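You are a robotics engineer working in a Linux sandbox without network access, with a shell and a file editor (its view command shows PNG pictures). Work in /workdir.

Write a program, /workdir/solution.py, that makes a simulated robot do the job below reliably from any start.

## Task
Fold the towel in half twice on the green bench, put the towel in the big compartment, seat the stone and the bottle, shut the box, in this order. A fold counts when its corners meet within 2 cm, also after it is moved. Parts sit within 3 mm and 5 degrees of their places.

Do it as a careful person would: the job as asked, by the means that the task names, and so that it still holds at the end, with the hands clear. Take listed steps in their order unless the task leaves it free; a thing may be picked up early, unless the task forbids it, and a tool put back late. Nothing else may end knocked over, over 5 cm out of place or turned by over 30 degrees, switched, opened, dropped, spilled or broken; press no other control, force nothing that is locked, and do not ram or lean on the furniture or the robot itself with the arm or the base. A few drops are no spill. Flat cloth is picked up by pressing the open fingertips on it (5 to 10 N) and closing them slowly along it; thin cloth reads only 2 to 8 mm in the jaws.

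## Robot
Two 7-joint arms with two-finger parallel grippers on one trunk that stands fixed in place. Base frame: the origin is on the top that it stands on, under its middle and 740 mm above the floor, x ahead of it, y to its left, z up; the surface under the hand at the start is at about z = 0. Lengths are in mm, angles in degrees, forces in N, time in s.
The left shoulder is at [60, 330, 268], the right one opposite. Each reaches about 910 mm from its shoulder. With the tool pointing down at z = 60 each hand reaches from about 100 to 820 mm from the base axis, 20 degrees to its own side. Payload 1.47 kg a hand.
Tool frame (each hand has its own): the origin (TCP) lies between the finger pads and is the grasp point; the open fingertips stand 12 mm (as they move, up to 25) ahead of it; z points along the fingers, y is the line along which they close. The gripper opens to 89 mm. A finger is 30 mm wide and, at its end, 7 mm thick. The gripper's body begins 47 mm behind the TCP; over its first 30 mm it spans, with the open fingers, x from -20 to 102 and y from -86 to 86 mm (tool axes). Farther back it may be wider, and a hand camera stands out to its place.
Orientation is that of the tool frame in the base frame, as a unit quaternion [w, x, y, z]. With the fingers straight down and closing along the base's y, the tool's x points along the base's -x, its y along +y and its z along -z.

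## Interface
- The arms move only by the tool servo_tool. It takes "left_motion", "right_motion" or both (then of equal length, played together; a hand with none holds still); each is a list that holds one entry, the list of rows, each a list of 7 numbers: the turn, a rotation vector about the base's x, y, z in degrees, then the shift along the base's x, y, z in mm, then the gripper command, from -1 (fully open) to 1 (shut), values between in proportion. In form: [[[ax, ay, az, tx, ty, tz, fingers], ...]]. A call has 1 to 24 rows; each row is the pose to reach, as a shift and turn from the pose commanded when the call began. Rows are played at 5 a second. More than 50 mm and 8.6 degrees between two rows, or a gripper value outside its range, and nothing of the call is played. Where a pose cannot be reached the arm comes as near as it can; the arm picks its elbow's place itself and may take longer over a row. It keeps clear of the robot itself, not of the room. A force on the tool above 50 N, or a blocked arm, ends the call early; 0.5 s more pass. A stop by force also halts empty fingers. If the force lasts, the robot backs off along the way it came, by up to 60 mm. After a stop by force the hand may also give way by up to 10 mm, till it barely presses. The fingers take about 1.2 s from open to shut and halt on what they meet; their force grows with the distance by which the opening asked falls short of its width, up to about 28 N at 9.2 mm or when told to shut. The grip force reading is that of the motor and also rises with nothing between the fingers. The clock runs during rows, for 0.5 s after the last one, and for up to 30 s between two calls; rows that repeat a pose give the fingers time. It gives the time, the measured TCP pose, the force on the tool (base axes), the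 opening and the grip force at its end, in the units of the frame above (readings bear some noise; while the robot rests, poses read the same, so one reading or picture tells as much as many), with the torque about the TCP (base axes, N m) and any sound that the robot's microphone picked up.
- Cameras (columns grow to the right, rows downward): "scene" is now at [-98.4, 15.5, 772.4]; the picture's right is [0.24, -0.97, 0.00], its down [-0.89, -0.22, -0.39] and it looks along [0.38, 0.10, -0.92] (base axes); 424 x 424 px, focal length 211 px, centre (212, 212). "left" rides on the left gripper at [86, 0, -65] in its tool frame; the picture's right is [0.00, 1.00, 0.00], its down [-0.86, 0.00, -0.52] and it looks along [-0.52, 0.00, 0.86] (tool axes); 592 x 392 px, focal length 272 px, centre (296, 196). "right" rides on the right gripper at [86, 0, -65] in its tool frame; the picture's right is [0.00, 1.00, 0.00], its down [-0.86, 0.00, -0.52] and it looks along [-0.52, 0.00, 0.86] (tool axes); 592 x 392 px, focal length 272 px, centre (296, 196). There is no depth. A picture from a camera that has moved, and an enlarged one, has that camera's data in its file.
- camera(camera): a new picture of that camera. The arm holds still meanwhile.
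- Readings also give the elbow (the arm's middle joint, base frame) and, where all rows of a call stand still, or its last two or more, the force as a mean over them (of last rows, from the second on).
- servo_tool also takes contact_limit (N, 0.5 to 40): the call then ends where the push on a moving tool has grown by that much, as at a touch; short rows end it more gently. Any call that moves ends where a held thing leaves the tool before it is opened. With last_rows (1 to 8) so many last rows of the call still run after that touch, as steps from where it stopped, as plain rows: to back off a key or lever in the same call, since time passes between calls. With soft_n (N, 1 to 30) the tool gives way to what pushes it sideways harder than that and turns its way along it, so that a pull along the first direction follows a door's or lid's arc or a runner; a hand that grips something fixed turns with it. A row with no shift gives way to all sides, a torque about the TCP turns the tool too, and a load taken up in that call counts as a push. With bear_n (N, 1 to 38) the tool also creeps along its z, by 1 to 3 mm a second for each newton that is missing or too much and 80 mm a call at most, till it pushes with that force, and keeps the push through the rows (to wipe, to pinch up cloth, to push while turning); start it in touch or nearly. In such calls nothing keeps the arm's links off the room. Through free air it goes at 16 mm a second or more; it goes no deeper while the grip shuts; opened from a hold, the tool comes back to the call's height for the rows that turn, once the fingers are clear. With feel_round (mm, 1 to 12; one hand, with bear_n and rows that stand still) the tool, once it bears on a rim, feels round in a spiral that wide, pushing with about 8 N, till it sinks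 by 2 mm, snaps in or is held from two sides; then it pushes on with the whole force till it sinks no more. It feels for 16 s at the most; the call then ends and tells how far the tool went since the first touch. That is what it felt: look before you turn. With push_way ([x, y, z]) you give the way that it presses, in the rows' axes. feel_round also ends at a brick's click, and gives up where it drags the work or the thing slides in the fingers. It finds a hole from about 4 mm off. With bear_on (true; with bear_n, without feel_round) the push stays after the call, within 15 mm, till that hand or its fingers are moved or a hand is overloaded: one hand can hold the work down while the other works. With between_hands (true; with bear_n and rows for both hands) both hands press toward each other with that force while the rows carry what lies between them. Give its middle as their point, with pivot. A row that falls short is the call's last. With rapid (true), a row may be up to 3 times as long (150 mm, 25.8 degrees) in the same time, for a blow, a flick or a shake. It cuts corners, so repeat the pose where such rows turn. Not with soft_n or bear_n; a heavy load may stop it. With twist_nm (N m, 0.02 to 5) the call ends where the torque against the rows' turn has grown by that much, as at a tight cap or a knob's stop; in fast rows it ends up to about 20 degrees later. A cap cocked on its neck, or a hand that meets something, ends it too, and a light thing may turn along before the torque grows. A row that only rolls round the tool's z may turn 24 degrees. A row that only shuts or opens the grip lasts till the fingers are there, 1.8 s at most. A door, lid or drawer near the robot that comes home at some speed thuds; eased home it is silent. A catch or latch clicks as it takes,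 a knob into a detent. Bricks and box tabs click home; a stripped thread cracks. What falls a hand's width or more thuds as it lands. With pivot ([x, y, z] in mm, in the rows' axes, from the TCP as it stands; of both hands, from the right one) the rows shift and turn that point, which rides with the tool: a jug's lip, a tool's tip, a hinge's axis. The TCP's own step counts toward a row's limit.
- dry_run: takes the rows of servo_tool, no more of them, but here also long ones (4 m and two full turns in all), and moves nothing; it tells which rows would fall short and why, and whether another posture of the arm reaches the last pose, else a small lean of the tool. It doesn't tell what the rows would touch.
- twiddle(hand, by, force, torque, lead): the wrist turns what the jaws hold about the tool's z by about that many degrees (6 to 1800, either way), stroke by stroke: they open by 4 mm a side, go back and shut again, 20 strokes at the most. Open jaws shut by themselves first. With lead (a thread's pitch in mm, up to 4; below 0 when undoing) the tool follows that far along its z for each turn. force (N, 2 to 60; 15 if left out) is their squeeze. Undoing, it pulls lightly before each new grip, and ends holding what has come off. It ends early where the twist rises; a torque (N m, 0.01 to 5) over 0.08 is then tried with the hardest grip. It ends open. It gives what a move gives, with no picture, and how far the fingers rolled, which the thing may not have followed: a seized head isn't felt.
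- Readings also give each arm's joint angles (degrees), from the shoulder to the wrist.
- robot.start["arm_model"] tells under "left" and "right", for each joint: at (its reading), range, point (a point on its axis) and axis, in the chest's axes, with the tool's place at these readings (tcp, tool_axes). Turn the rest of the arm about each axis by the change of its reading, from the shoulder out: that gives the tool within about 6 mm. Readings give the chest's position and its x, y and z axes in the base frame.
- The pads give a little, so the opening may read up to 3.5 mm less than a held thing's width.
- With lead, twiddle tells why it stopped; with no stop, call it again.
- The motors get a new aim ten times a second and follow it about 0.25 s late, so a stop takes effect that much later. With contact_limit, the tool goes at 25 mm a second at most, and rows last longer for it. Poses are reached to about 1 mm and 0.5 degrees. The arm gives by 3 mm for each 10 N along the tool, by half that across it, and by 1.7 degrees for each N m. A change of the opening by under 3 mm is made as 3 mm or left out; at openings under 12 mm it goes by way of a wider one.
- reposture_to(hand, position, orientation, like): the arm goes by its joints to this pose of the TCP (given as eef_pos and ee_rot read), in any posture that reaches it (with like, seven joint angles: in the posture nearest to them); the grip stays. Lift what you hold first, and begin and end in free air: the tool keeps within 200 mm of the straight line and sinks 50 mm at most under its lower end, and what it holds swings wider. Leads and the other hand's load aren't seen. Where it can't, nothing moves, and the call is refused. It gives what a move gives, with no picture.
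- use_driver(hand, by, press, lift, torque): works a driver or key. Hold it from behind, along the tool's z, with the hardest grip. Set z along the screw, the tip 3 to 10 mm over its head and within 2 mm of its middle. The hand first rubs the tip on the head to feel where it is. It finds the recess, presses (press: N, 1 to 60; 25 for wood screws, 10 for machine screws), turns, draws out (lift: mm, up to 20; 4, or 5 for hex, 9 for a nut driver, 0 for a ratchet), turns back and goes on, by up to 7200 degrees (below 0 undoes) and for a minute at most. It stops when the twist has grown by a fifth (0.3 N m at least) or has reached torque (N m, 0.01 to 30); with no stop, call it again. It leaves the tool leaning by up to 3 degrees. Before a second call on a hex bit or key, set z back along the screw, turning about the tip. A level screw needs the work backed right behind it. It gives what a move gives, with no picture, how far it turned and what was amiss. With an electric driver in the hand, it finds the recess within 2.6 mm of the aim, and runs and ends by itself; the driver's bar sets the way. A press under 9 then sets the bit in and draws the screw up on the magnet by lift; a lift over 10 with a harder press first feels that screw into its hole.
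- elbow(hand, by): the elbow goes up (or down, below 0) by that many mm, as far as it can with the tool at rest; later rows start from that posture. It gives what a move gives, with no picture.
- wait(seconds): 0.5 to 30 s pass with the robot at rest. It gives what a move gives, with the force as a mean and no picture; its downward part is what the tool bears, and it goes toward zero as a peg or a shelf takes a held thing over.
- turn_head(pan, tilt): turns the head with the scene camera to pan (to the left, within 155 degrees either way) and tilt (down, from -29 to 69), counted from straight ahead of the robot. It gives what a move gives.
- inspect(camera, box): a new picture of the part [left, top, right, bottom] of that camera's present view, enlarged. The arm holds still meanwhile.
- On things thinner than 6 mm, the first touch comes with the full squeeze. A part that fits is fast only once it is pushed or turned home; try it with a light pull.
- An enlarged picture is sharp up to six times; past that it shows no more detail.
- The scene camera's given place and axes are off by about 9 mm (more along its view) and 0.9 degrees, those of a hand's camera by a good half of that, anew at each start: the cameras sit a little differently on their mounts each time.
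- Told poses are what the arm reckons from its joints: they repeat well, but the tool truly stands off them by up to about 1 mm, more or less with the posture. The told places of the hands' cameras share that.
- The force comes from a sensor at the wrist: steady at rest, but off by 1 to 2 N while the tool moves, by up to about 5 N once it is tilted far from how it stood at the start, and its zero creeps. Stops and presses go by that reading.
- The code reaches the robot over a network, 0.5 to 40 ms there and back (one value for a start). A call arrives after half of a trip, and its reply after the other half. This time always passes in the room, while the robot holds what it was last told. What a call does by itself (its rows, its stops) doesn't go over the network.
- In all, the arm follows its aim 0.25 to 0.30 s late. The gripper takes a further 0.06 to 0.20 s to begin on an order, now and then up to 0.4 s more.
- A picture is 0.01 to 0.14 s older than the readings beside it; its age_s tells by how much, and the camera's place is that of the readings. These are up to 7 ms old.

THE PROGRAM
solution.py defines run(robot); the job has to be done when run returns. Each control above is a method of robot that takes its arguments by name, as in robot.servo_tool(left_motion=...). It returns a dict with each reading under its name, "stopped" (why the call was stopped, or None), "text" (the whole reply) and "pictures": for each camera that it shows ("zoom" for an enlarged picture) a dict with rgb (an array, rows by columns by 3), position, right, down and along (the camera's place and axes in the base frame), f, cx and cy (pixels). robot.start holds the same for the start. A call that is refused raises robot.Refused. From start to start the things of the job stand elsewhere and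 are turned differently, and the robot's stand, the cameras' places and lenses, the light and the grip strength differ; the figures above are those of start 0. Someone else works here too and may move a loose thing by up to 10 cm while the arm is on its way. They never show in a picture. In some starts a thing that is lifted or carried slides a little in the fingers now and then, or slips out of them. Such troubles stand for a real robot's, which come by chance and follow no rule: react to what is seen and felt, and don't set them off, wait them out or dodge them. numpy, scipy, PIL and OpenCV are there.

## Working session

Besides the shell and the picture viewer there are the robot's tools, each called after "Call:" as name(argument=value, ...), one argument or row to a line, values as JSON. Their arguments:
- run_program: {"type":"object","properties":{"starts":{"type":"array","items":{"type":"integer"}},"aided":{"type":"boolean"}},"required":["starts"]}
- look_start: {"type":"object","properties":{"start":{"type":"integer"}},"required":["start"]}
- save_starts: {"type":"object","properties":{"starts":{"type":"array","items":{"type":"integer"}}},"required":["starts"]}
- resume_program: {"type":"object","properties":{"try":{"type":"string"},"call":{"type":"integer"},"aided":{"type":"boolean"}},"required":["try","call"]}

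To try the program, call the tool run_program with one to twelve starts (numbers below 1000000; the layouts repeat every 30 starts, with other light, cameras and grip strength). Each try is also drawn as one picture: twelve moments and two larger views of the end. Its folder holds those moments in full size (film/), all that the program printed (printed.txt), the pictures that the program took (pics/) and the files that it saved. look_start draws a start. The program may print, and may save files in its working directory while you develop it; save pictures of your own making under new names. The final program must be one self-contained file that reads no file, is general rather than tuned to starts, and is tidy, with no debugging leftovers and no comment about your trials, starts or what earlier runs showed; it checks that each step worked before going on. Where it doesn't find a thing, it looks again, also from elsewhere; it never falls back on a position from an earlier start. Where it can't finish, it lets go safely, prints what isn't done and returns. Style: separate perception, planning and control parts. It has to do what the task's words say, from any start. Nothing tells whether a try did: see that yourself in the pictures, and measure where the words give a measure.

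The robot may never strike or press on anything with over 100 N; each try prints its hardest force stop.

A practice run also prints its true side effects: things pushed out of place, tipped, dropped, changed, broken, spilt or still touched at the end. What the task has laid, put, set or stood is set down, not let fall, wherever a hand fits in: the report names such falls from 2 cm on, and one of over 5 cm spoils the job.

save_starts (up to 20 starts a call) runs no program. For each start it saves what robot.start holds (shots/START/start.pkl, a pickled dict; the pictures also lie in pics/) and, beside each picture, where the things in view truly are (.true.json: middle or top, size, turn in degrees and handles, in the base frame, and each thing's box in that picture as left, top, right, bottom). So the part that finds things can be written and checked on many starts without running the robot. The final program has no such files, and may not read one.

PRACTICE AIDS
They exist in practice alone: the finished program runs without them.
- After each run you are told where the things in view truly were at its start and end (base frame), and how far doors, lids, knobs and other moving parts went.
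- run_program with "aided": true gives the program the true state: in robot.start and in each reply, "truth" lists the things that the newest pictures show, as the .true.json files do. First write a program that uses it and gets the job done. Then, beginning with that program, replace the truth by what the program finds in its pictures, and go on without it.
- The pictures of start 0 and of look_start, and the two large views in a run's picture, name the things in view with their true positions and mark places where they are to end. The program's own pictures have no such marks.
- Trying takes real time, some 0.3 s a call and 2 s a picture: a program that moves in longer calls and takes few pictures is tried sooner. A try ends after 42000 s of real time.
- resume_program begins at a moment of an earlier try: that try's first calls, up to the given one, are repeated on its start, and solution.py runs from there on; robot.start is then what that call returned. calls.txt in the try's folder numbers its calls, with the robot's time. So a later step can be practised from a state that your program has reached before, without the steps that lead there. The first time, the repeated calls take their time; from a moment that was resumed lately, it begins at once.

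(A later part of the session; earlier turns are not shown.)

View /workdir/dev/m.png

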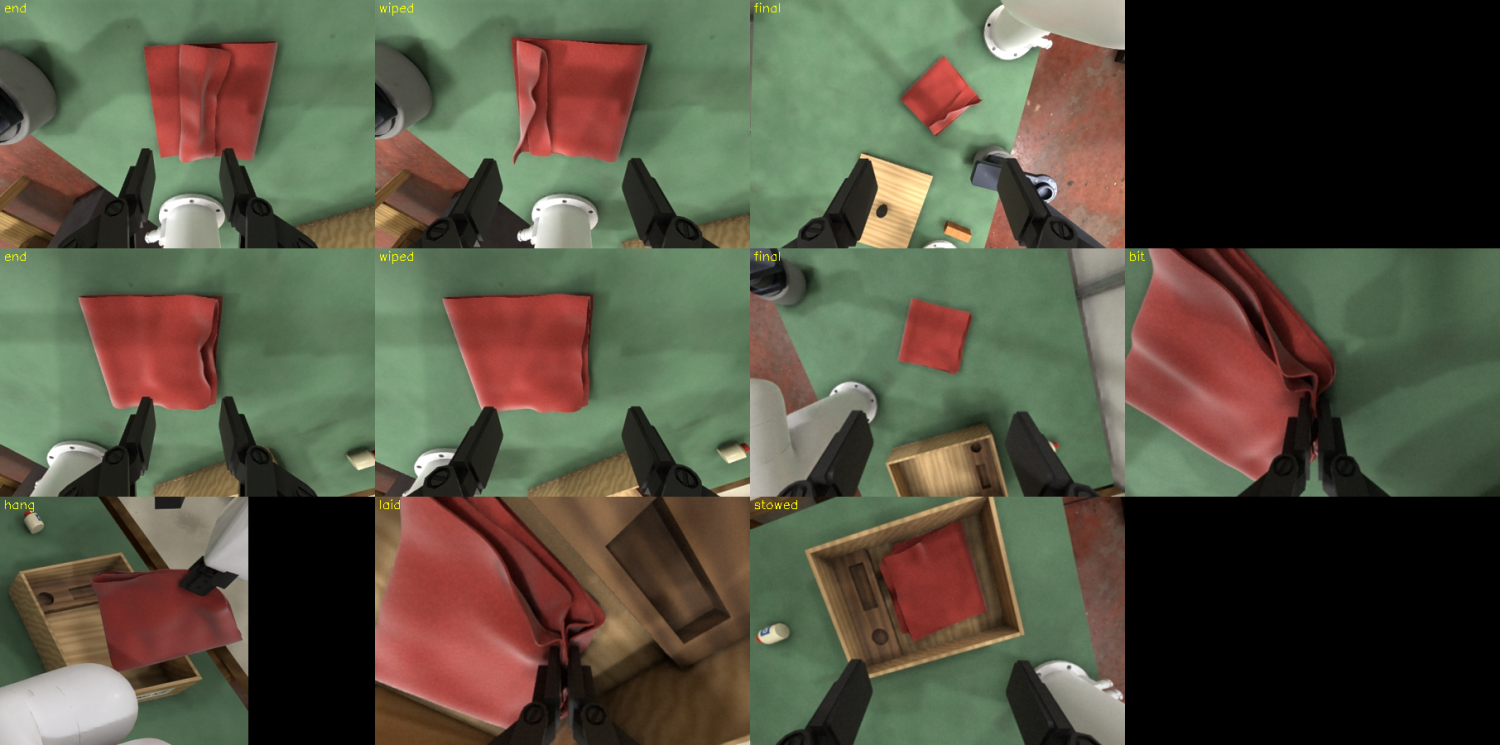

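```bash
cd /workdir && python3 - <<'E'
s=open('/workdir/dev/e4.py').read()
s=s.replace("    arms.shift(hand, -100 * arms.aim[hand].axes[:, 2], step=15.); snap(place, hand, None, 'end')","""    if V.get('push'): arms.move({hand: pose(jaw, a1 + V['push'], V.get('pz', 9.), 0., ws[-1])}, step=12.)
    arms.move({hand: pose(jaw, a1 + V.get('push', 0.), 110., 0., ws[-1])}, step=15.); snap(place, hand, None, 'end'); tw('end', out)""")
s=s.replace("tw('landed', out)","snap(place, hand, None, 'landed')").replace("; print(jaw, score(jaw), side)","").replace("snap(place, [h for h in HANDS if np.abs(arms.joints(h) - resting_posture(h)).max() > 3][0], None, 'final'); ","")
s=s.replace("    tw(f'bit {","    snap(place, hand, None, 'bit'); tw(f'bit {")
s=s.replace("et * s, 3., TW(s))\n","et * s, 3., TW(s))\n")
open('/workdir/dev/e4.py','w').write(s)
import json
b=dict(state='068_start19/s035.pkl',inset=78,W=48,inner=34,h=2,F=8,anchor=1,land=38,end=1,wipes=[[-88,78,0]],sh=5,sF=4)
json.dump([dict(b,tilt=-40,rel=40),dict(b,rel=24,push=55),dict(b,inner=28,W=42,land=32)],open('/workdir/dev/queue.json','w'))
E
python3 dev/build.py dev/tail.py dev/res.py dev/side.py dev/stow.py dev/e4.py
```

```text
(no output)
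```

Call:
resume_program(
  try="068_start19",
  call=131,
  aided=true,
)

```text
start 19: the program ran to its end; ended at 331 s after 22 calls; force stops 0; side effects: none; picture: runs/074_start19/film.png
truly, at the start (base frame, mm): towel middle [291.0, -171.0, 14.0], its own corners [[273.0, -173.0, 1.0], [237.0, -217.0, 13.0], [243.0, -240.0, 10.0], [372.0, -79.0, 1.0]], 30% lying open; green bench top [314.0, -164.0, 0.0], turned -87.0 degrees; cleaning kit box middle [255.0, -574.0, 31.0], turned -89.0 degrees; oilstone middle [37.0, 219.0, 13.0], turned 171.0 degrees; dropper bottle middle [377.0, -21.0, 23.0], turned -50.0 degrees; kit box lid middle [258.0, 199.0, 20.0], turned 176.0 degrees
truly, at the end (base frame, mm): towel middle [181.0, -139.0, 4.0], its own corners [[84.0, -169.0, 4.0], [81.0, -167.0, 6.0], [81.0, -161.0, 12.0], [179.0, -136.0, 8.0]], 27% lying open; cleaning kit box middle [255.0, -574.0, 31.0], turned -89.0 degrees; oilstone middle [37.0, 219.0, 13.0], turned 171.0 degrees; dropper bottle middle [532.0, -574.0, 14.0], turned -85.0 degrees; kit box lid middle [258.0, 199.0, 20.0], turned 176.0 degrees
TOWEL bit 9.7 open 0.47 top 27.0 [[-6, -1, 5], [-2, -1, 7], [-301, -30, 7], [-300, -25, 2]] dist [4, 7, 295, 296, 299, 300]
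length 165.90699690174534 5.002801599853012
TOWEL end open 0.27 top 29.0 [[11, 0, 4], [14, 1, 6], [17, -4, 11], [-81, -71, 5]] dist [4, 8, 10, 116, 118, 119]
s.items()}, **options)
                      ^^^^^^^^^^^^^^^^^^^^^^^^^^^^^^^^^^^^^^^^^^^^
  File "solution.py", line 1572, in play
    raise Trouble(stopped or "out of reach")
<run_path>.Trouble: stopped in row 3 (right hand): the held thing left the tool; the commanded pose is now the measured one
```

Call:
resume_program(
  try="068_start19",
  call=131,
  aided=true,
)

```text
start 19: the program ran to its end; ended at 346 s after 30 calls; force stops 0; side effects: none; picture: runs/075_start19/film.png
truly, at the start (base frame, mm): towel middle [291.0, -171.0, 14.0], its own corners [[273.0, -173.0, 1.0], [237.0, -217.0, 13.0], [243.0, -240.0, 10.0], [372.0, -79.0, 1.0]], 30% lying open; green bench top [314.0, -164.0, 0.0], turned -87.0 degrees; cleaning kit box middle [255.0, -574.0, 31.0], turned -89.0 degrees; oilstone middle [37.0, 219.0, 13.0], turned 171.0 degrees; dropper bottle middle [377.0, -21.0, 23.0], turned -50.0 degrees; kit box lid middle [258.0, 199.0, 20.0], turned 176.0 degrees
truly, at the end (base frame, mm): towel middle [155.0, -118.0, 4.0], its own corners [[58.0, -141.0, 3.0], [55.0, -138.0, 5.0], [53.0, -130.0, 18.0], [145.0, -125.0, 19.0]], 27% lying open; green bench top [314.0, -164.0, 0.0], turned -87.0 degrees; big compartment top [224.0, -575.0, 6.0], turned -89.0 degrees; cleaning kit box middle [255.0, -574.0, 31.0], turned -89.0 degrees; oilstone middle [37.0, 219.0, 13.0], turned 171.0 degrees; dropper bottle middle [532.0, -574.0, 14.0], turned -85.0 degrees; kit box lid middle [258.0, 199.0, 20.0], turned 176.0 degrees
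TOWEL bit 9.4 open 0.48 top 31.0 [[-4, -1, 5], [0, -1, 7], [-299, -32, 10], [-298, -27, 8]] dist [4, 6, 295, 297, 299, 301]
length 163.54006209310614 4.889301040490743
TOWEL end open 0.27 top 28.0 [[51, -9, 3], [55, -10, 5], [61, -16, 18], [-30, -63, 17]] dist [4, 15, 19, 98, 101, 102]
TOWEL wiped open 0.27 top 26.0 [[47, -10, 3], [51, -11, 5], [57, -17, 18], [-20, -67, 19]] dist [5, 15, 19, 90, 92, 92]
calls 30 [[-106.4, 54.5], [-159.8, -0.7]]
```

Call:
resume_program(
  try="068_start19",
  call=131,
  aided=true,
)

```text
start 19: the program ran to its end; ended at 341 s after 29 calls; force stops 0; side effects: none; picture: runs/076_start19/film.png
truly, at the start (base frame, mm): towel middle [291.0, -171.0, 14.0], its own corners [[273.0, -173.0, 1.0], [237.0, -217.0, 13.0], [243.0, -240.0, 10.0], [372.0, -79.0, 1.0]], 30% lying open; green bench top [314.0, -164.0, 0.0], turned -87.0 degrees; cleaning kit box middle [255.0, -574.0, 31.0], turned -89.0 degrees; oilstone middle [37.0, 219.0, 13.0], turned 171.0 degrees; dropper bottle middle [377.0, -21.0, 23.0], turned -50.0 degrees; kit box lid middle [258.0, 199.0, 20.0], turned 176.0 degrees
truly, at the end (base frame, mm): towel middle [201.0, -153.0, 4.0], its own corners [[103.0, -179.0, 4.0], [100.0, -177.0, 6.0], [99.0, -171.0, 18.0], [214.0, -171.0, 7.0]], 27% lying open; green bench top [314.0, -164.0, 0.0], turned -87.0 degrees; big compartment top [224.0, -575.0, 6.0], turned -89.0 degrees; cleaning kit box middle [255.0, -574.0, 31.0], turned -89.0 degrees; oilstone middle [37.0, 219.0, 13.0], turned 171.0 degrees; dropper bottle middle [532.0, -574.0, 14.0], turned -85.0 degrees; kit box lid middle [258.0, 199.0, 20.0], turned 176.0 degrees
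TOWEL bit 7.9 open 0.48 top 20.0 [[-4, -1, 5], [0, -1, 7], [-303, -20, 3], [-302, -19, 2]] dist [1, 5, 298, 299, 303, 304]
length 163.90631952488744 5.235993525189571
TOWEL end open 0.27 top 30.0 [[-3, -1, 4], [0, 0, 6], [4, -5, 18], [-93, -63, 19]] dist [4, 13, 16, 110, 113, 113]
TOWEL wiped open 0.27 top 24.0 [[-11, 1, 4], [-7, 0, 6], [-3, -4, 18], [-103, -62, 7]] dist [4, 13, 17, 111, 114, 116]
calls 29 [[-162.0, -3.7], [-151.1, 6.5]]
```

```bash
cd /workdir && python3 dev/cat.py 074 075 076
```

```text
(no output)
```

View /workdir/dev/m.png

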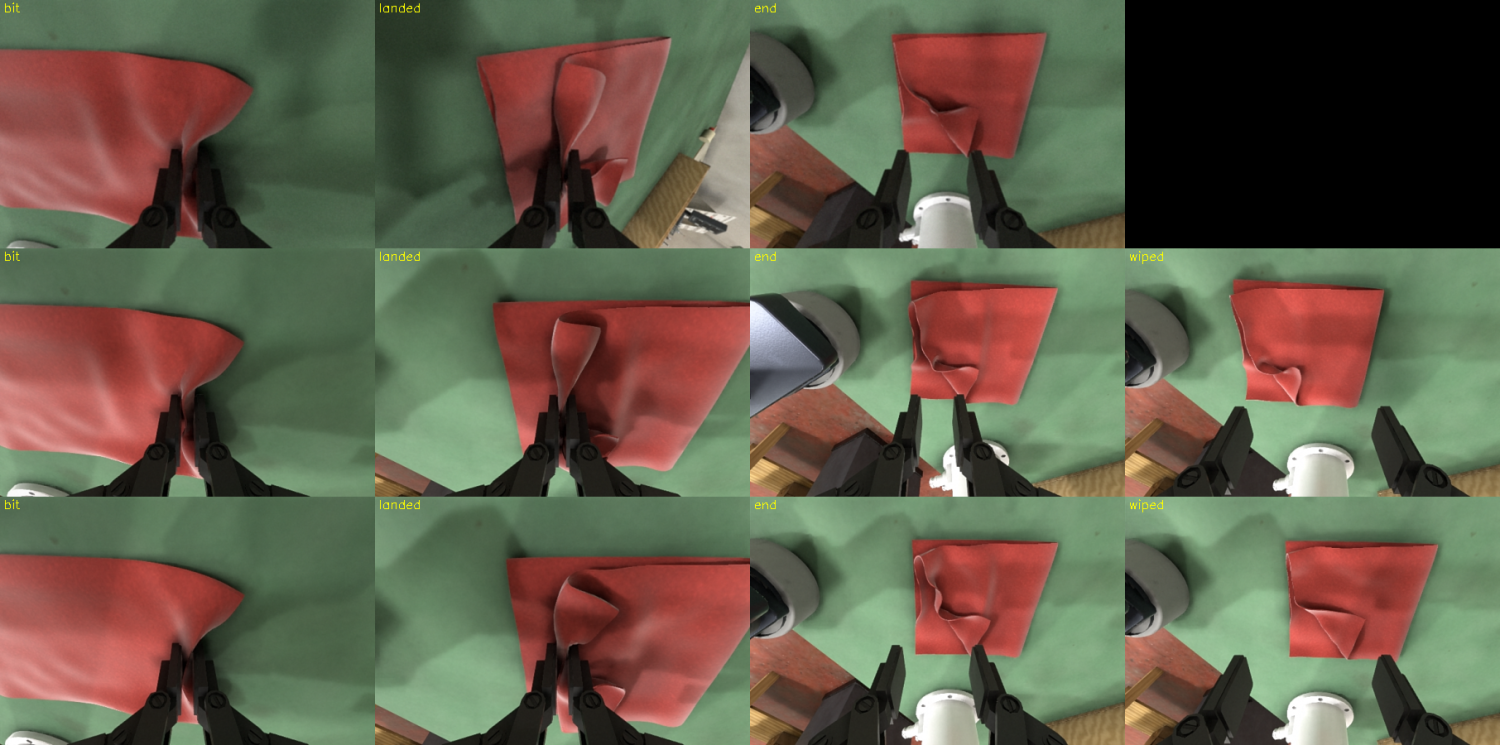

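```bash
cd /workdir && python3 - <<'E'
import json
b=dict(state='068_start19/s035.pkl',inset=56,W=44,inner=30,h=2,F=8,anchor=1,land=36,end=1,wipes=[],sh=5,sF=4)
json.dump([dict(b,twist=[0,20,45,50,40,10]),dict(b),dict(b,end=-1,inset=48,twist=[0,30,60,70,60,15])],open('/workdir/dev/queue.json','w'))
E
```

```text
(no output)
```

Call:
resume_program(
  try="068_start19",
  call=131,
  aided=true,
)

```text
start 19: the program ran to its end; ended at 334 s after 22 calls; force stops 0; side effects: none; picture: runs/077_start19/film.png
truly, at the start (base frame, mm): towel middle [291.0, -171.0, 14.0], its own corners [[273.0, -173.0, 1.0], [237.0, -217.0, 13.0], [243.0, -240.0, 10.0], [372.0, -79.0, 1.0]], 30% lying open; green bench top [314.0, -164.0, 0.0], turned -87.0 degrees; cleaning kit box middle [255.0, -574.0, 31.0], turned -89.0 degrees; oilstone middle [37.0, 219.0, 13.0], turned 171.0 degrees; dropper bottle middle [377.0, -21.0, 23.0], turned -50.0 degrees; kit box lid middle [258.0, 199.0, 20.0], turned 176.0 degrees
truly, at the end (base frame, mm): towel middle [213.0, -170.0, 6.0], its own corners [[97.0, -175.0, 4.0], [94.0, -173.0, 6.0], [107.0, -168.0, 18.0], [238.0, -307.0, 1.0]], 34% lying open; green bench top [314.0, -164.0, 0.0], turned -87.0 degrees; big compartment top [224.0, -575.0, 6.0], turned -89.0 degrees; cleaning kit box middle [255.0, -574.0, 31.0], turned -89.0 degrees; oilstone middle [37.0, 219.0, 13.0], turned 171.0 degrees; dropper bottle middle [532.0, -574.0, 14.0], turned -85.0 degrees; kit box lid middle [258.0, 199.0, 20.0], turned 176.0 degrees
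TOWEL bit 10.4 open 0.48 top 26.0 [[-4, 0, 5], [0, 0, 7], [-300, -19, 16], [-287, -17, 15]] dist [4, 13, 284, 287, 297, 300]
  return _methods._mean(a, axis=axis, dtype=dtype,
  ret = ret.dtype.type(ret / rcount)
length nan 5.019878150165405
TOWEL end open 0.34 top 30.0 [[-4, -1, 4], [0, -1, 6], [-9, -12, 18], [-192, 42, 1]] dist [4, 18, 19, 192, 193, 197]
calls 22 [[-219.6, 1.8], [-150.6, 22.0]]
```

Call:
resume_program(
  try="068_start19",
  call=131,
  aided=true,
)

```text
start 19: the program ran to its end; ended at 332 s after 22 calls; force stops 0; side effects: none; picture: runs/078_start19/film.png
truly, at the start (base frame, mm): towel middle [291.0, -171.0, 14.0], its own corners [[273.0, -173.0, 1.0], [237.0, -217.0, 13.0], [243.0, -240.0, 10.0], [372.0, -79.0, 1.0]], 30% lying open; green bench top [314.0, -164.0, 0.0], turned -87.0 degrees; cleaning kit box middle [255.0, -574.0, 31.0], turned -89.0 degrees; oilstone middle [37.0, 219.0, 13.0], turned 171.0 degrees; dropper bottle middle [377.0, -21.0, 23.0], turned -50.0 degrees; kit box lid middle [258.0, 199.0, 20.0], turned 176.0 degrees
truly, at the end (base frame, mm): towel middle [220.0, -172.0, 6.0], its own corners [[102.0, -179.0, 5.0], [99.0, -178.0, 7.0], [113.0, -167.0, 17.0], [292.0, -293.0, 1.0]], 35% lying open; green bench top [314.0, -164.0, 0.0], turned -87.0 degrees; big compartment top [224.0, -575.0, 6.0], turned -89.0 degrees; cleaning kit box middle [255.0, -574.0, 31.0], turned -89.0 degrees; oilstone middle [37.0, 219.0, 13.0], turned 171.0 degrees; dropper bottle middle [532.0, -574.0, 14.0], turned -85.0 degrees; kit box lid middle [258.0, 199.0, 20.0], turned 176.0 degrees
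TOWEL bit 9.7 open 0.48 top 25.0 [[-4, -1, 5], [0, -1, 7], [-300, -19, 14], [-284, -17, 15]] dist [4, 16, 281, 285, 297, 301]
  return _methods._mean(a, axis=axis, dtype=dtype,
  ret = ret.dtype.type(ret / rcount)
length nan 4.761994381848092
TOWEL end open 0.35 top 33.0 [[-11, 1, 5], [-8, 1, 7], [-14, -15, 17], [-232, 3, 1]] dist [4, 20, 20, 219, 222, 225]
calls 22 [[-238.1, -3.6], [-150.8, 5.4]]
```

Call:
resume_program(
  try="068_start19",
  call=131,
  aided=true,
)

```text
start 19: the program ran to its end; ended at 337 s after 23 calls; force stops 0; side effects: none; picture: runs/079_start19/film.png
truly, at the start (base frame, mm): towel middle [291.0, -171.0, 14.0], its own corners [[273.0, -173.0, 1.0], [237.0, -217.0, 13.0], [243.0, -240.0, 10.0], [372.0, -79.0, 1.0]], 30% lying open; green bench top [314.0, -164.0, 0.0], turned -87.0 degrees; cleaning kit box middle [255.0, -574.0, 31.0], turned -89.0 degrees; oilstone middle [37.0, 219.0, 13.0], turned 171.0 degrees; dropper bottle middle [377.0, -21.0, 23.0], turned -50.0 degrees; kit box lid middle [258.0, 199.0, 20.0], turned 176.0 degrees
truly, at the end (base frame, mm): towel middle [301.0, -215.0, 8.0], its own corners [[311.0, -251.0, 31.0], [316.0, -250.0, 45.0], [328.0, -312.0, 4.0], [328.0, -315.0, 2.0]], 27% lying open; green bench top [314.0, -164.0, 0.0], turned -87.0 degrees; big compartment top [224.0, -575.0, 6.0], turned -89.0 degrees; cleaning kit box middle [255.0, -574.0, 31.0], turned -89.0 degrees; oilstone middle [37.0, 219.0, 13.0], turned 171.0 degrees; dropper bottle middle [532.0, -574.0, 14.0], turned -85.0 degrees; kit box lid middle [258.0, 199.0, 20.0], turned 176.0 degrees
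TOWEL bit 3.6 open 0.48 top 21.0 [[-271, 10, 6], [-283, 24, 15], [1, 3, 5], [0, -2, 3]] dist [5, 20, 272, 272, 285, 285]
length 186.5475654182775 4.950327710227049
TOWEL end open 0.27 top 47.0 [[-69, 43, 31], [-65, 46, 45], [-23, -2, 4], [-22, -4, 2]] dist [4, 15, 69, 72, 75, 79]
calls 23 [[-177.8, -14.0], [-2.1, 152.7]]
```

```bash
cd /workdir && python3 dev/cat.py 077 078 079
```

```text
(no output)
```

View /workdir/dev/m.png

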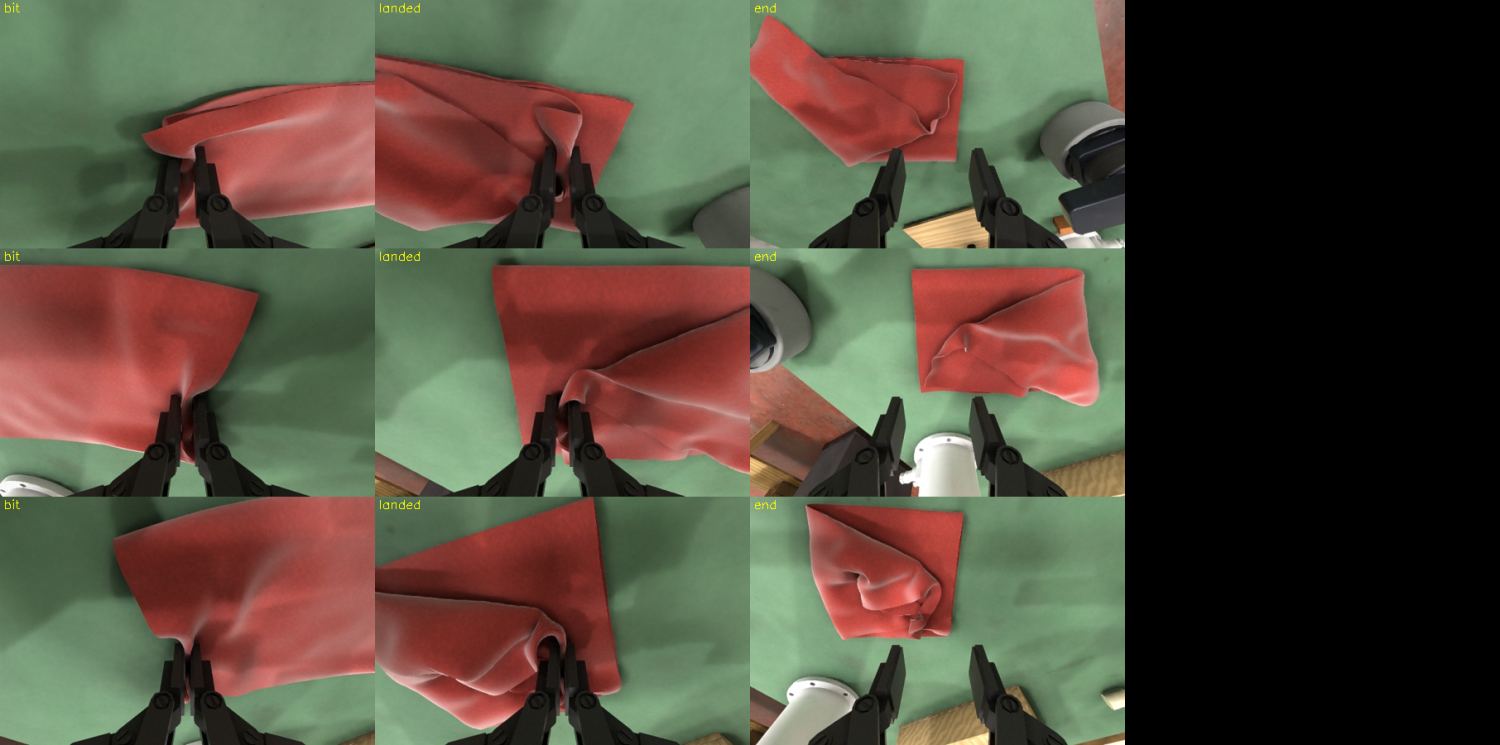

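```bash
cd /workdir && cat src/b_view.py src/i_parts.py dev/rigid.py
```

```text
# ======================================================================================
# Perception: cameras and colours
# ======================================================================================

class View:
    """One picture with its camera. `mount` corrects the told camera pose: a shift and a turn in its own axes."""

    def __init__(self, picture, mount, bench_tint=None):
        self.rgb = np.asarray(picture["rgb"], np.float32)
        self.linear = self.rgb ** 2 / 255
        self.greenness = self.linear[..., 1] - self.linear[..., 0]
        self.focal = float(picture["f"])
        self.middle = np.array([picture["cx"], picture["cy"]], float) - 0.5
        axes = np.array([picture["right"], picture["down"], picture["along"]], float).T
        self.told = Pose(np.array(picture["position"], float), Rotation.from_matrix(axes).as_matrix())
        self.pose = self.told.then(Pose(mount[:3], turn_matrix(mount[3:])))
        logs = np.log(cv2.GaussianBlur(self.rgb, (0, 0), 0.6) + 4.0)
        colours = np.stack([logs[..., 0] - logs[..., 1], logs[..., 1] - logs[..., 2], logs.mean(-1)], -1)
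        self.bench_tint = self._bench_tint(colours, bench_tint)
        self.colours = colours - self.bench_tint

    @staticmethod
    def _bench_tint(colours, earlier):
        green = (colours[..., 0] < -0.15) & (colours[..., 1] > 0.08) & (colours[..., 1] < 0.45) & (colours[..., 2] > 3.5)
        if green.mean() > 0.03:
            return np.median(colours[green], axis=0)
        return np.array([-0.28, 0.27, 4.6], np.float32) if earlier is None else earlier

    def mounted(self, mount):
        view = copy.copy(self)
        view.pose = self.told.then(Pose(mount[:3], turn_matrix(mount[3:])))
        return view

    def project(self, points):
        local = self.pose.inward(points)
        depth = np.where(local[..., 2:] > 1.0, local[..., 2:], 1e-3)
        return self.middle + self.focal * local[..., :2] / depth

    def rays(self, pixels):
        flat = (np.asarray(pixels, float) - self.middle) / self.focal
        return unit(np.concatenate([flat, np.ones(flat.shape[:-1] + (1,))], -1) @ self.pose.axes.T)

    def on_plane(self, pixels, z):
        rays = self.rays(pixels)
        return self.pose.point + rays * (z - self.pose.point[2]) / np.minimum(rays[..., 2:], -1e-3)

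    def holds(self, pixels, border=1.0):
        size = np.array(self.rgb.shape[1::-1]) - 1
        return ((pixels >= border) & (pixels <= size - border)).all(-1)

    def sample(self, image, pixels, outside=0.0):
        pixels = np.clip(pixels, -1e4, 1e4).astype(np.float32)
        sheet = pixels.reshape(-1, pixels.shape[-2], 2)
        values = cv2.remap(np.asarray(image, np.float32), sheet, None, cv2.INTER_LINEAR,
                           borderMode=cv2.BORDER_CONSTANT, borderValue=(outside,) * 3)
        return values.reshape(pixels.shape[:-1] + np.shape(image)[2:])

    def pixel_size(self, point):
        return self.pose.inward(point)[..., 2] / self.focal

    def material(self, name):
        """Mask of a material, told by its colour against that of the bench top."""
        red, yellow, light = np.moveaxis(self.colours, -1, 0)
        if name == "bench":
            return (red < 0.14) & (np.abs(yellow) < 0.2)
        if name == "towel":
            return (red > 0.42) & (yellow < -0.04 + 0.1 * (red - 0.9).clip(0)) & (light > -1.7)
        if name == "wood":
            return (red > 0.3) & (red < 0.62) & (yellow > -0.02) & (light > -1.0)
        if name == "stone":
            return (red > 0.58) & (yellow > 0.09) & (light > -1.2)
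        if name == "dark":
            return (light < -0.75) & (red > 0.1) & (red < 0.7)
        if name == "finger":
            return ndimage.binary_opening((red > 0.1) & (red < 0.45) & (light < -0.3), iterations=3)
        if name == "grey":
            return (red > 0.14) & (red < 0.42) & (yellow < -0.1)
        return (red > 0.14) & (red < 0.44) & (yellow < 0.03) & (light > -0.1)


class Grid:
    """Square cells on a level plane, for looking at the bench from straight above."""

    def __init__(self, centre, half_size, cell):
        self.cell = cell
        self.origin = np.asarray(centre, float)[:2] - half_size
        counts = np.ceil(2 * np.broadcast_to(half_size, 2) / cell).astype(int) + 1
        self.points = self.place(np.stack(np.meshgrid(np.arange(counts[0]), np.arange(counts[1])), -1))

    def place(self, cells):
        return self.origin + np.asarray(cells, float) * self.cell

    def cells(self, points):
        return (np.asarray(points, float)[..., :2] - self.origin) / self.cell

    def show(self, view, image, z, outside=0.0):
        return view.sample(image, view.project(at_height(self.points, z)), outside)

    def read(self, image, points, outside=0.0):
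        cells = self.cells(points)
        return ndimage.map_coordinates(np.asarray(image, float), [cells[..., 1], cells[..., 0]], order=1, cval=outside)


class Packer:
    """Handles the stone, the bottle and the lid."""

    def __init__(self, place):
        self.place, self.arms, self.eyes = place, place.arms, place.eyes
        self.hand = self.name = self.hold = self.width = self.first_fit = None

    @property
    def held(self):
        return Thing(self.name, self.arms.pose(self.hand).then(self.hold))

    @property
    def holding(self):
        return self.name is not None and -4.0 < self.arms.width(self.hand) - self.width < 3.0

    def _check_grip(self):
        if not self.holding:
            raise Trouble(f"the {self.name} is not in the fingers")

    def _approach(self, name, plan):
        """Takes a hand over a thing till a look from there bears out where it is. Returns the carry."""
        place = self.place
        for _ in range(4):
            before = place.things[name]
            carry = plan(before)
            if carry is None:
                raise Trouble(f"no hand gets at the {name}")
            place.rest(other(carry.hand))
            place.rise(carry.hand)
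            self.arms.grip({carry.hand: min(carry.width + FINGER_ROOM, FULL_OPENING)})
            place.travel(carry.hand, before.pose.then(carry.grip).shifted(HOVER[name] * UP))
            if before.floor > 0:
                return carry
            if not place.recognise(self.eyes.look(carry.hand), before):
                place.measure(name)
            elif norm(place.things[name].centre - before.centre) < 8 and (
                    abs(wrap(place.things[name].yaw - before.yaw)) < 8 or name == "bottle" and before.upright):
                if name == "bottle" and before.upright:
                    place.things[name].pose.axes = before.pose.axes
                return carry
        raise Trouble(f"the {name} is not seen clearly from above")

    def _take(self, name, plan):
        """Takes a thing as `plan(thing)` says and brings it over its goal, which is returned."""
        arms, carry = self.arms, self._approach(name, plan)
        hand, thing = carry.hand, self.place.things[name]
        arms.settle(hand, thing.pose.then(carry.grip).shifted(42.0 * UP))
        arms.shift(hand, -42.0 * UP, step=6.0, contact_limit=6.0)
        if arms.pose(hand).point[2] - thing.pose.then(carry.grip).point[2] > 8.0:
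            raise Trouble(f"the fingers met something beside the {name}")
        self.hand, self.name, self.width = hand, name, carry.width
        self.hold = carry.grip.inverse()
        arms.grip({hand: 0.0})
        self.hold.point[[0, 2]] = arms.pose(hand).inward(thing.pose.point)[[0, 2]]
        self._check_grip()
        self.first_fit = fit_held(self.eyes.look(hand), arms.pose(hand), self.held)
        arms.shift(hand, HOVER[name] * UP, step=20.0)
        self._check_grip()
        self.place.travel(hand, carry.goal.then(carry.grip).shifted(HOVER[name] * UP), self.held)
        return carry.goal

    def _look_at_hold(self):
        """Takes into account how the thing has slid in the fingers. Returns the picture."""
        self._check_grip()
        view, tool = self.eyes.look(self.hand), self.arms.pose(self.hand)
        slide = fit_held(view, tool, self.held, self.first_fit) - self.first_fit
        across_view = np.cross(slide[:3], unit(tool.inward(view.pose.point) - self.hold.point))
        if norm(across_view) > 0.7 or norm(slide[:3]) > 3.0 or norm(slide[3:]) > (0.6 if self.name == "lid" else 2.5):
            note("SLID", slide)
            self.hold = slid(self.hold, slide)
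        return view

    def _height_over(self, goal):
        self._check_grip()
        return self.held.pose.point[2] - goal.point[2]

    def _poise(self, goal, height):
        self.arms.settle(self.hand, goal.then(self.hold.inverse()).shifted(height * UP))

    def _lower(self, goal, beyond=6.0):
        """Brings the thing straight down towards `goal` till it touches."""
        self.arms.shift(self.hand, -(self._height_over(goal) + beyond) * UP, step=3.0, contact_limit=4.0)

    def _aim_at_pocket(self, goal):
        """Looks at the box from where the hand is. Returns the goal, moved as the box is seen to lie, or None."""
        known, view = self.place.things["box"], self._look_at_hold()
        box = known if self.name == "lid" else fit_pocket(view, known, self.held)
        if box is None:
            return None
        note("box again", box.centre - known.centre, box.yaw - known.yaw)
        self.place.things["box"] = box
        return box.pose.then(known.pose.inverse().then(goal))

    def _press_home(self, goal):
        """Feels for the seat if the thing bears on its rim, and presses it all the way down."""
        arms, hand = self.arms, self.hand
        rim = (HULLS["box"][:, 2].max() if self.name == "lid" else INSERT_TOP) - goal.point[2]
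        for pushes_left in (2, 1, 0):
            height = self._height_over(goal)
            note("high", height, arms.force(hand), self.held.pose.point - goal.point)
            if height < (1.0 if pushes_left else 2.5):
                return
            if height > rim + 2.5 or not pushes_left:
                raise Trouble(f"the {self.name} does not go into its place")
            way = {"feel_round": 4.0} if height > rim - 3.0 and pushes_left == 2 else {"soft_n": 1.5}
            arms.play({hand: [arms.aim[hand]] * 8}, bear_n=10.0, push_way=[0.0, 0.0, -1.0], **way)

    def _let_go(self):
        arms, hand, thing = self.arms, self.hand, self.held
        rest = standing if thing.upright or thing.name != "bottle" else lying
        self.place.things[self.name] = Thing(self.name, rest(thing.centre, thing.yaw, max(thing.floor, 0.0) * self.holding))
        self.name = None
        arms.grip({hand: min(arms.width(hand) + 9.0, FULL_OPENING)})
        arms.shift(hand, np.clip(190.0 - arms.aim[hand].point[2], 1.0, HOVER[thing.name]) * UP, step=30.0)

    def _set_down(self, goal):
        self._look_at_hold()
        self._poise(goal, 36.0)
        self._lower(goal, 15.0)
        self._let_go()

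    def free_hand(self):
        """After a mishap: sets down on a free spot what is still held, or else notes where it was lost."""
        place, arms, hand = self.place, self.arms, self.hand
        for _ in range(3):
            if not self.holding:
                break
            try:
                arms.shift(hand, max(HOVER[self.name] + 10 - self.held.floor, 1.0) * UP, step=20.0)
                grip = self.hold.inverse()
                carries = (best_goal(self.name, hand, grip, self.width, goals, costs, place.room)
                           for goals, costs in handy_poses(self.held, place.things["box"], place.room))
                goal = next((carry.goal for carry in carries if carry), place.things[self.name].pose)
                place.travel(hand, goal.then(grip).shifted(HOVER[self.name] * UP), self.held)
                self._set_down(goal)
            except Trouble:
                continue
        if self.holding:
            self._lower(standing(self.held.centre, 0.0))
        if self.name:
            self._let_go()

    def _sits(self, name):
        """Whether a look from above shows the thing in its seat."""
        box = self.place.things["box"]
        seat = Thing(name, seat_poses(name, box)[0])
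        view = self.place.look_at(at_height(box.centre, 40.0))
        if name == "lid":
            lid, support = fit_thing([view], "shut box", (*box.centre, box.yaw))
            return support > 0.8 and looks_right(view, Thing(name, lid.pose.at(seat.floor)))
        if self.place.recognise(view, box):
            seat = Thing(name, seat_poses(name, self.place.things["box"])[0])
        top = HULLS[name][HULLS[name][:, 2] == HULLS[name][:, 2].max()]
        shares = [share_of(view, "stone" if name == "stone" else "towel", seat.pose.outward(top * [part, part, 1])) for part in (0.3, 0.6)]
        return min(shares) > 0.7

    def put_aside(self, name, plan):
        """Moves a thing to the spot that `plan(thing)` finds for it."""
        try:
            self._set_down(self._take(name, plan))
        finally:
            self.free_hand()

    def seat(self, name):
        """One try at taking a thing from where it lies into its place in the box."""
        place = self.place

        def to_seat(thing):
            return plan_seating(thing, place.things["box"], place.room)

        for _ in range(3):
            if to_seat(place.measure(name)):
                break
            self.put_aside(name, lambda thing: plan_relay(thing, place.things["box"], place.room))
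        place.measure("box")
        try:
            goal = self._aim_at_pocket(self._take(name, to_seat))
            if goal is None:
                raise Trouble("the box is not where it was")
            self._poise(goal, 36.0)
            goal = self._aim_at_pocket(goal) or goal
            self._poise(goal, 20.0)
            self._lower(goal)
            self._press_home(goal)
            self._let_go()
        finally:
            self.free_hand()
        if not self._sits(name):
            raise Trouble(f"the {name} is not seen in its place")
for n in ('fit_held','plan_relay','locate_roughly'): trace(globals(), n)
trace(Workplace, 'measure'); trace(Packer, '_approach'); trace(Packer, '_sits')
def run(robot):
    place = _S['place'] = Workplace(Spy(robot))
    try:
        t = [t for t in robot.start['truth'] if t['name'] == 'towel'][0]
        place.towel = type('T', (), dict(prism=bounding_rect(np.array(t['corners']), 30.)))
        place.survey(); note('bench', place.bench, place.wall, place.eyes.mounts['scene'], brief(list(place.things.values())))
        packer = _S['packer'] = Packer(place)
        for name in ('stone', 'bottle', 'lid'):
            for k in range(12):
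                try: packer.seat(name); break
                except Trouble: pass
            else: raise Trouble('gave up')
        print('DONE', _S.get('troubles'))
    except Exception: note(traceback.format_exc()); print(traceback.format_exc()[-150:], _S.get('troubles'))
```

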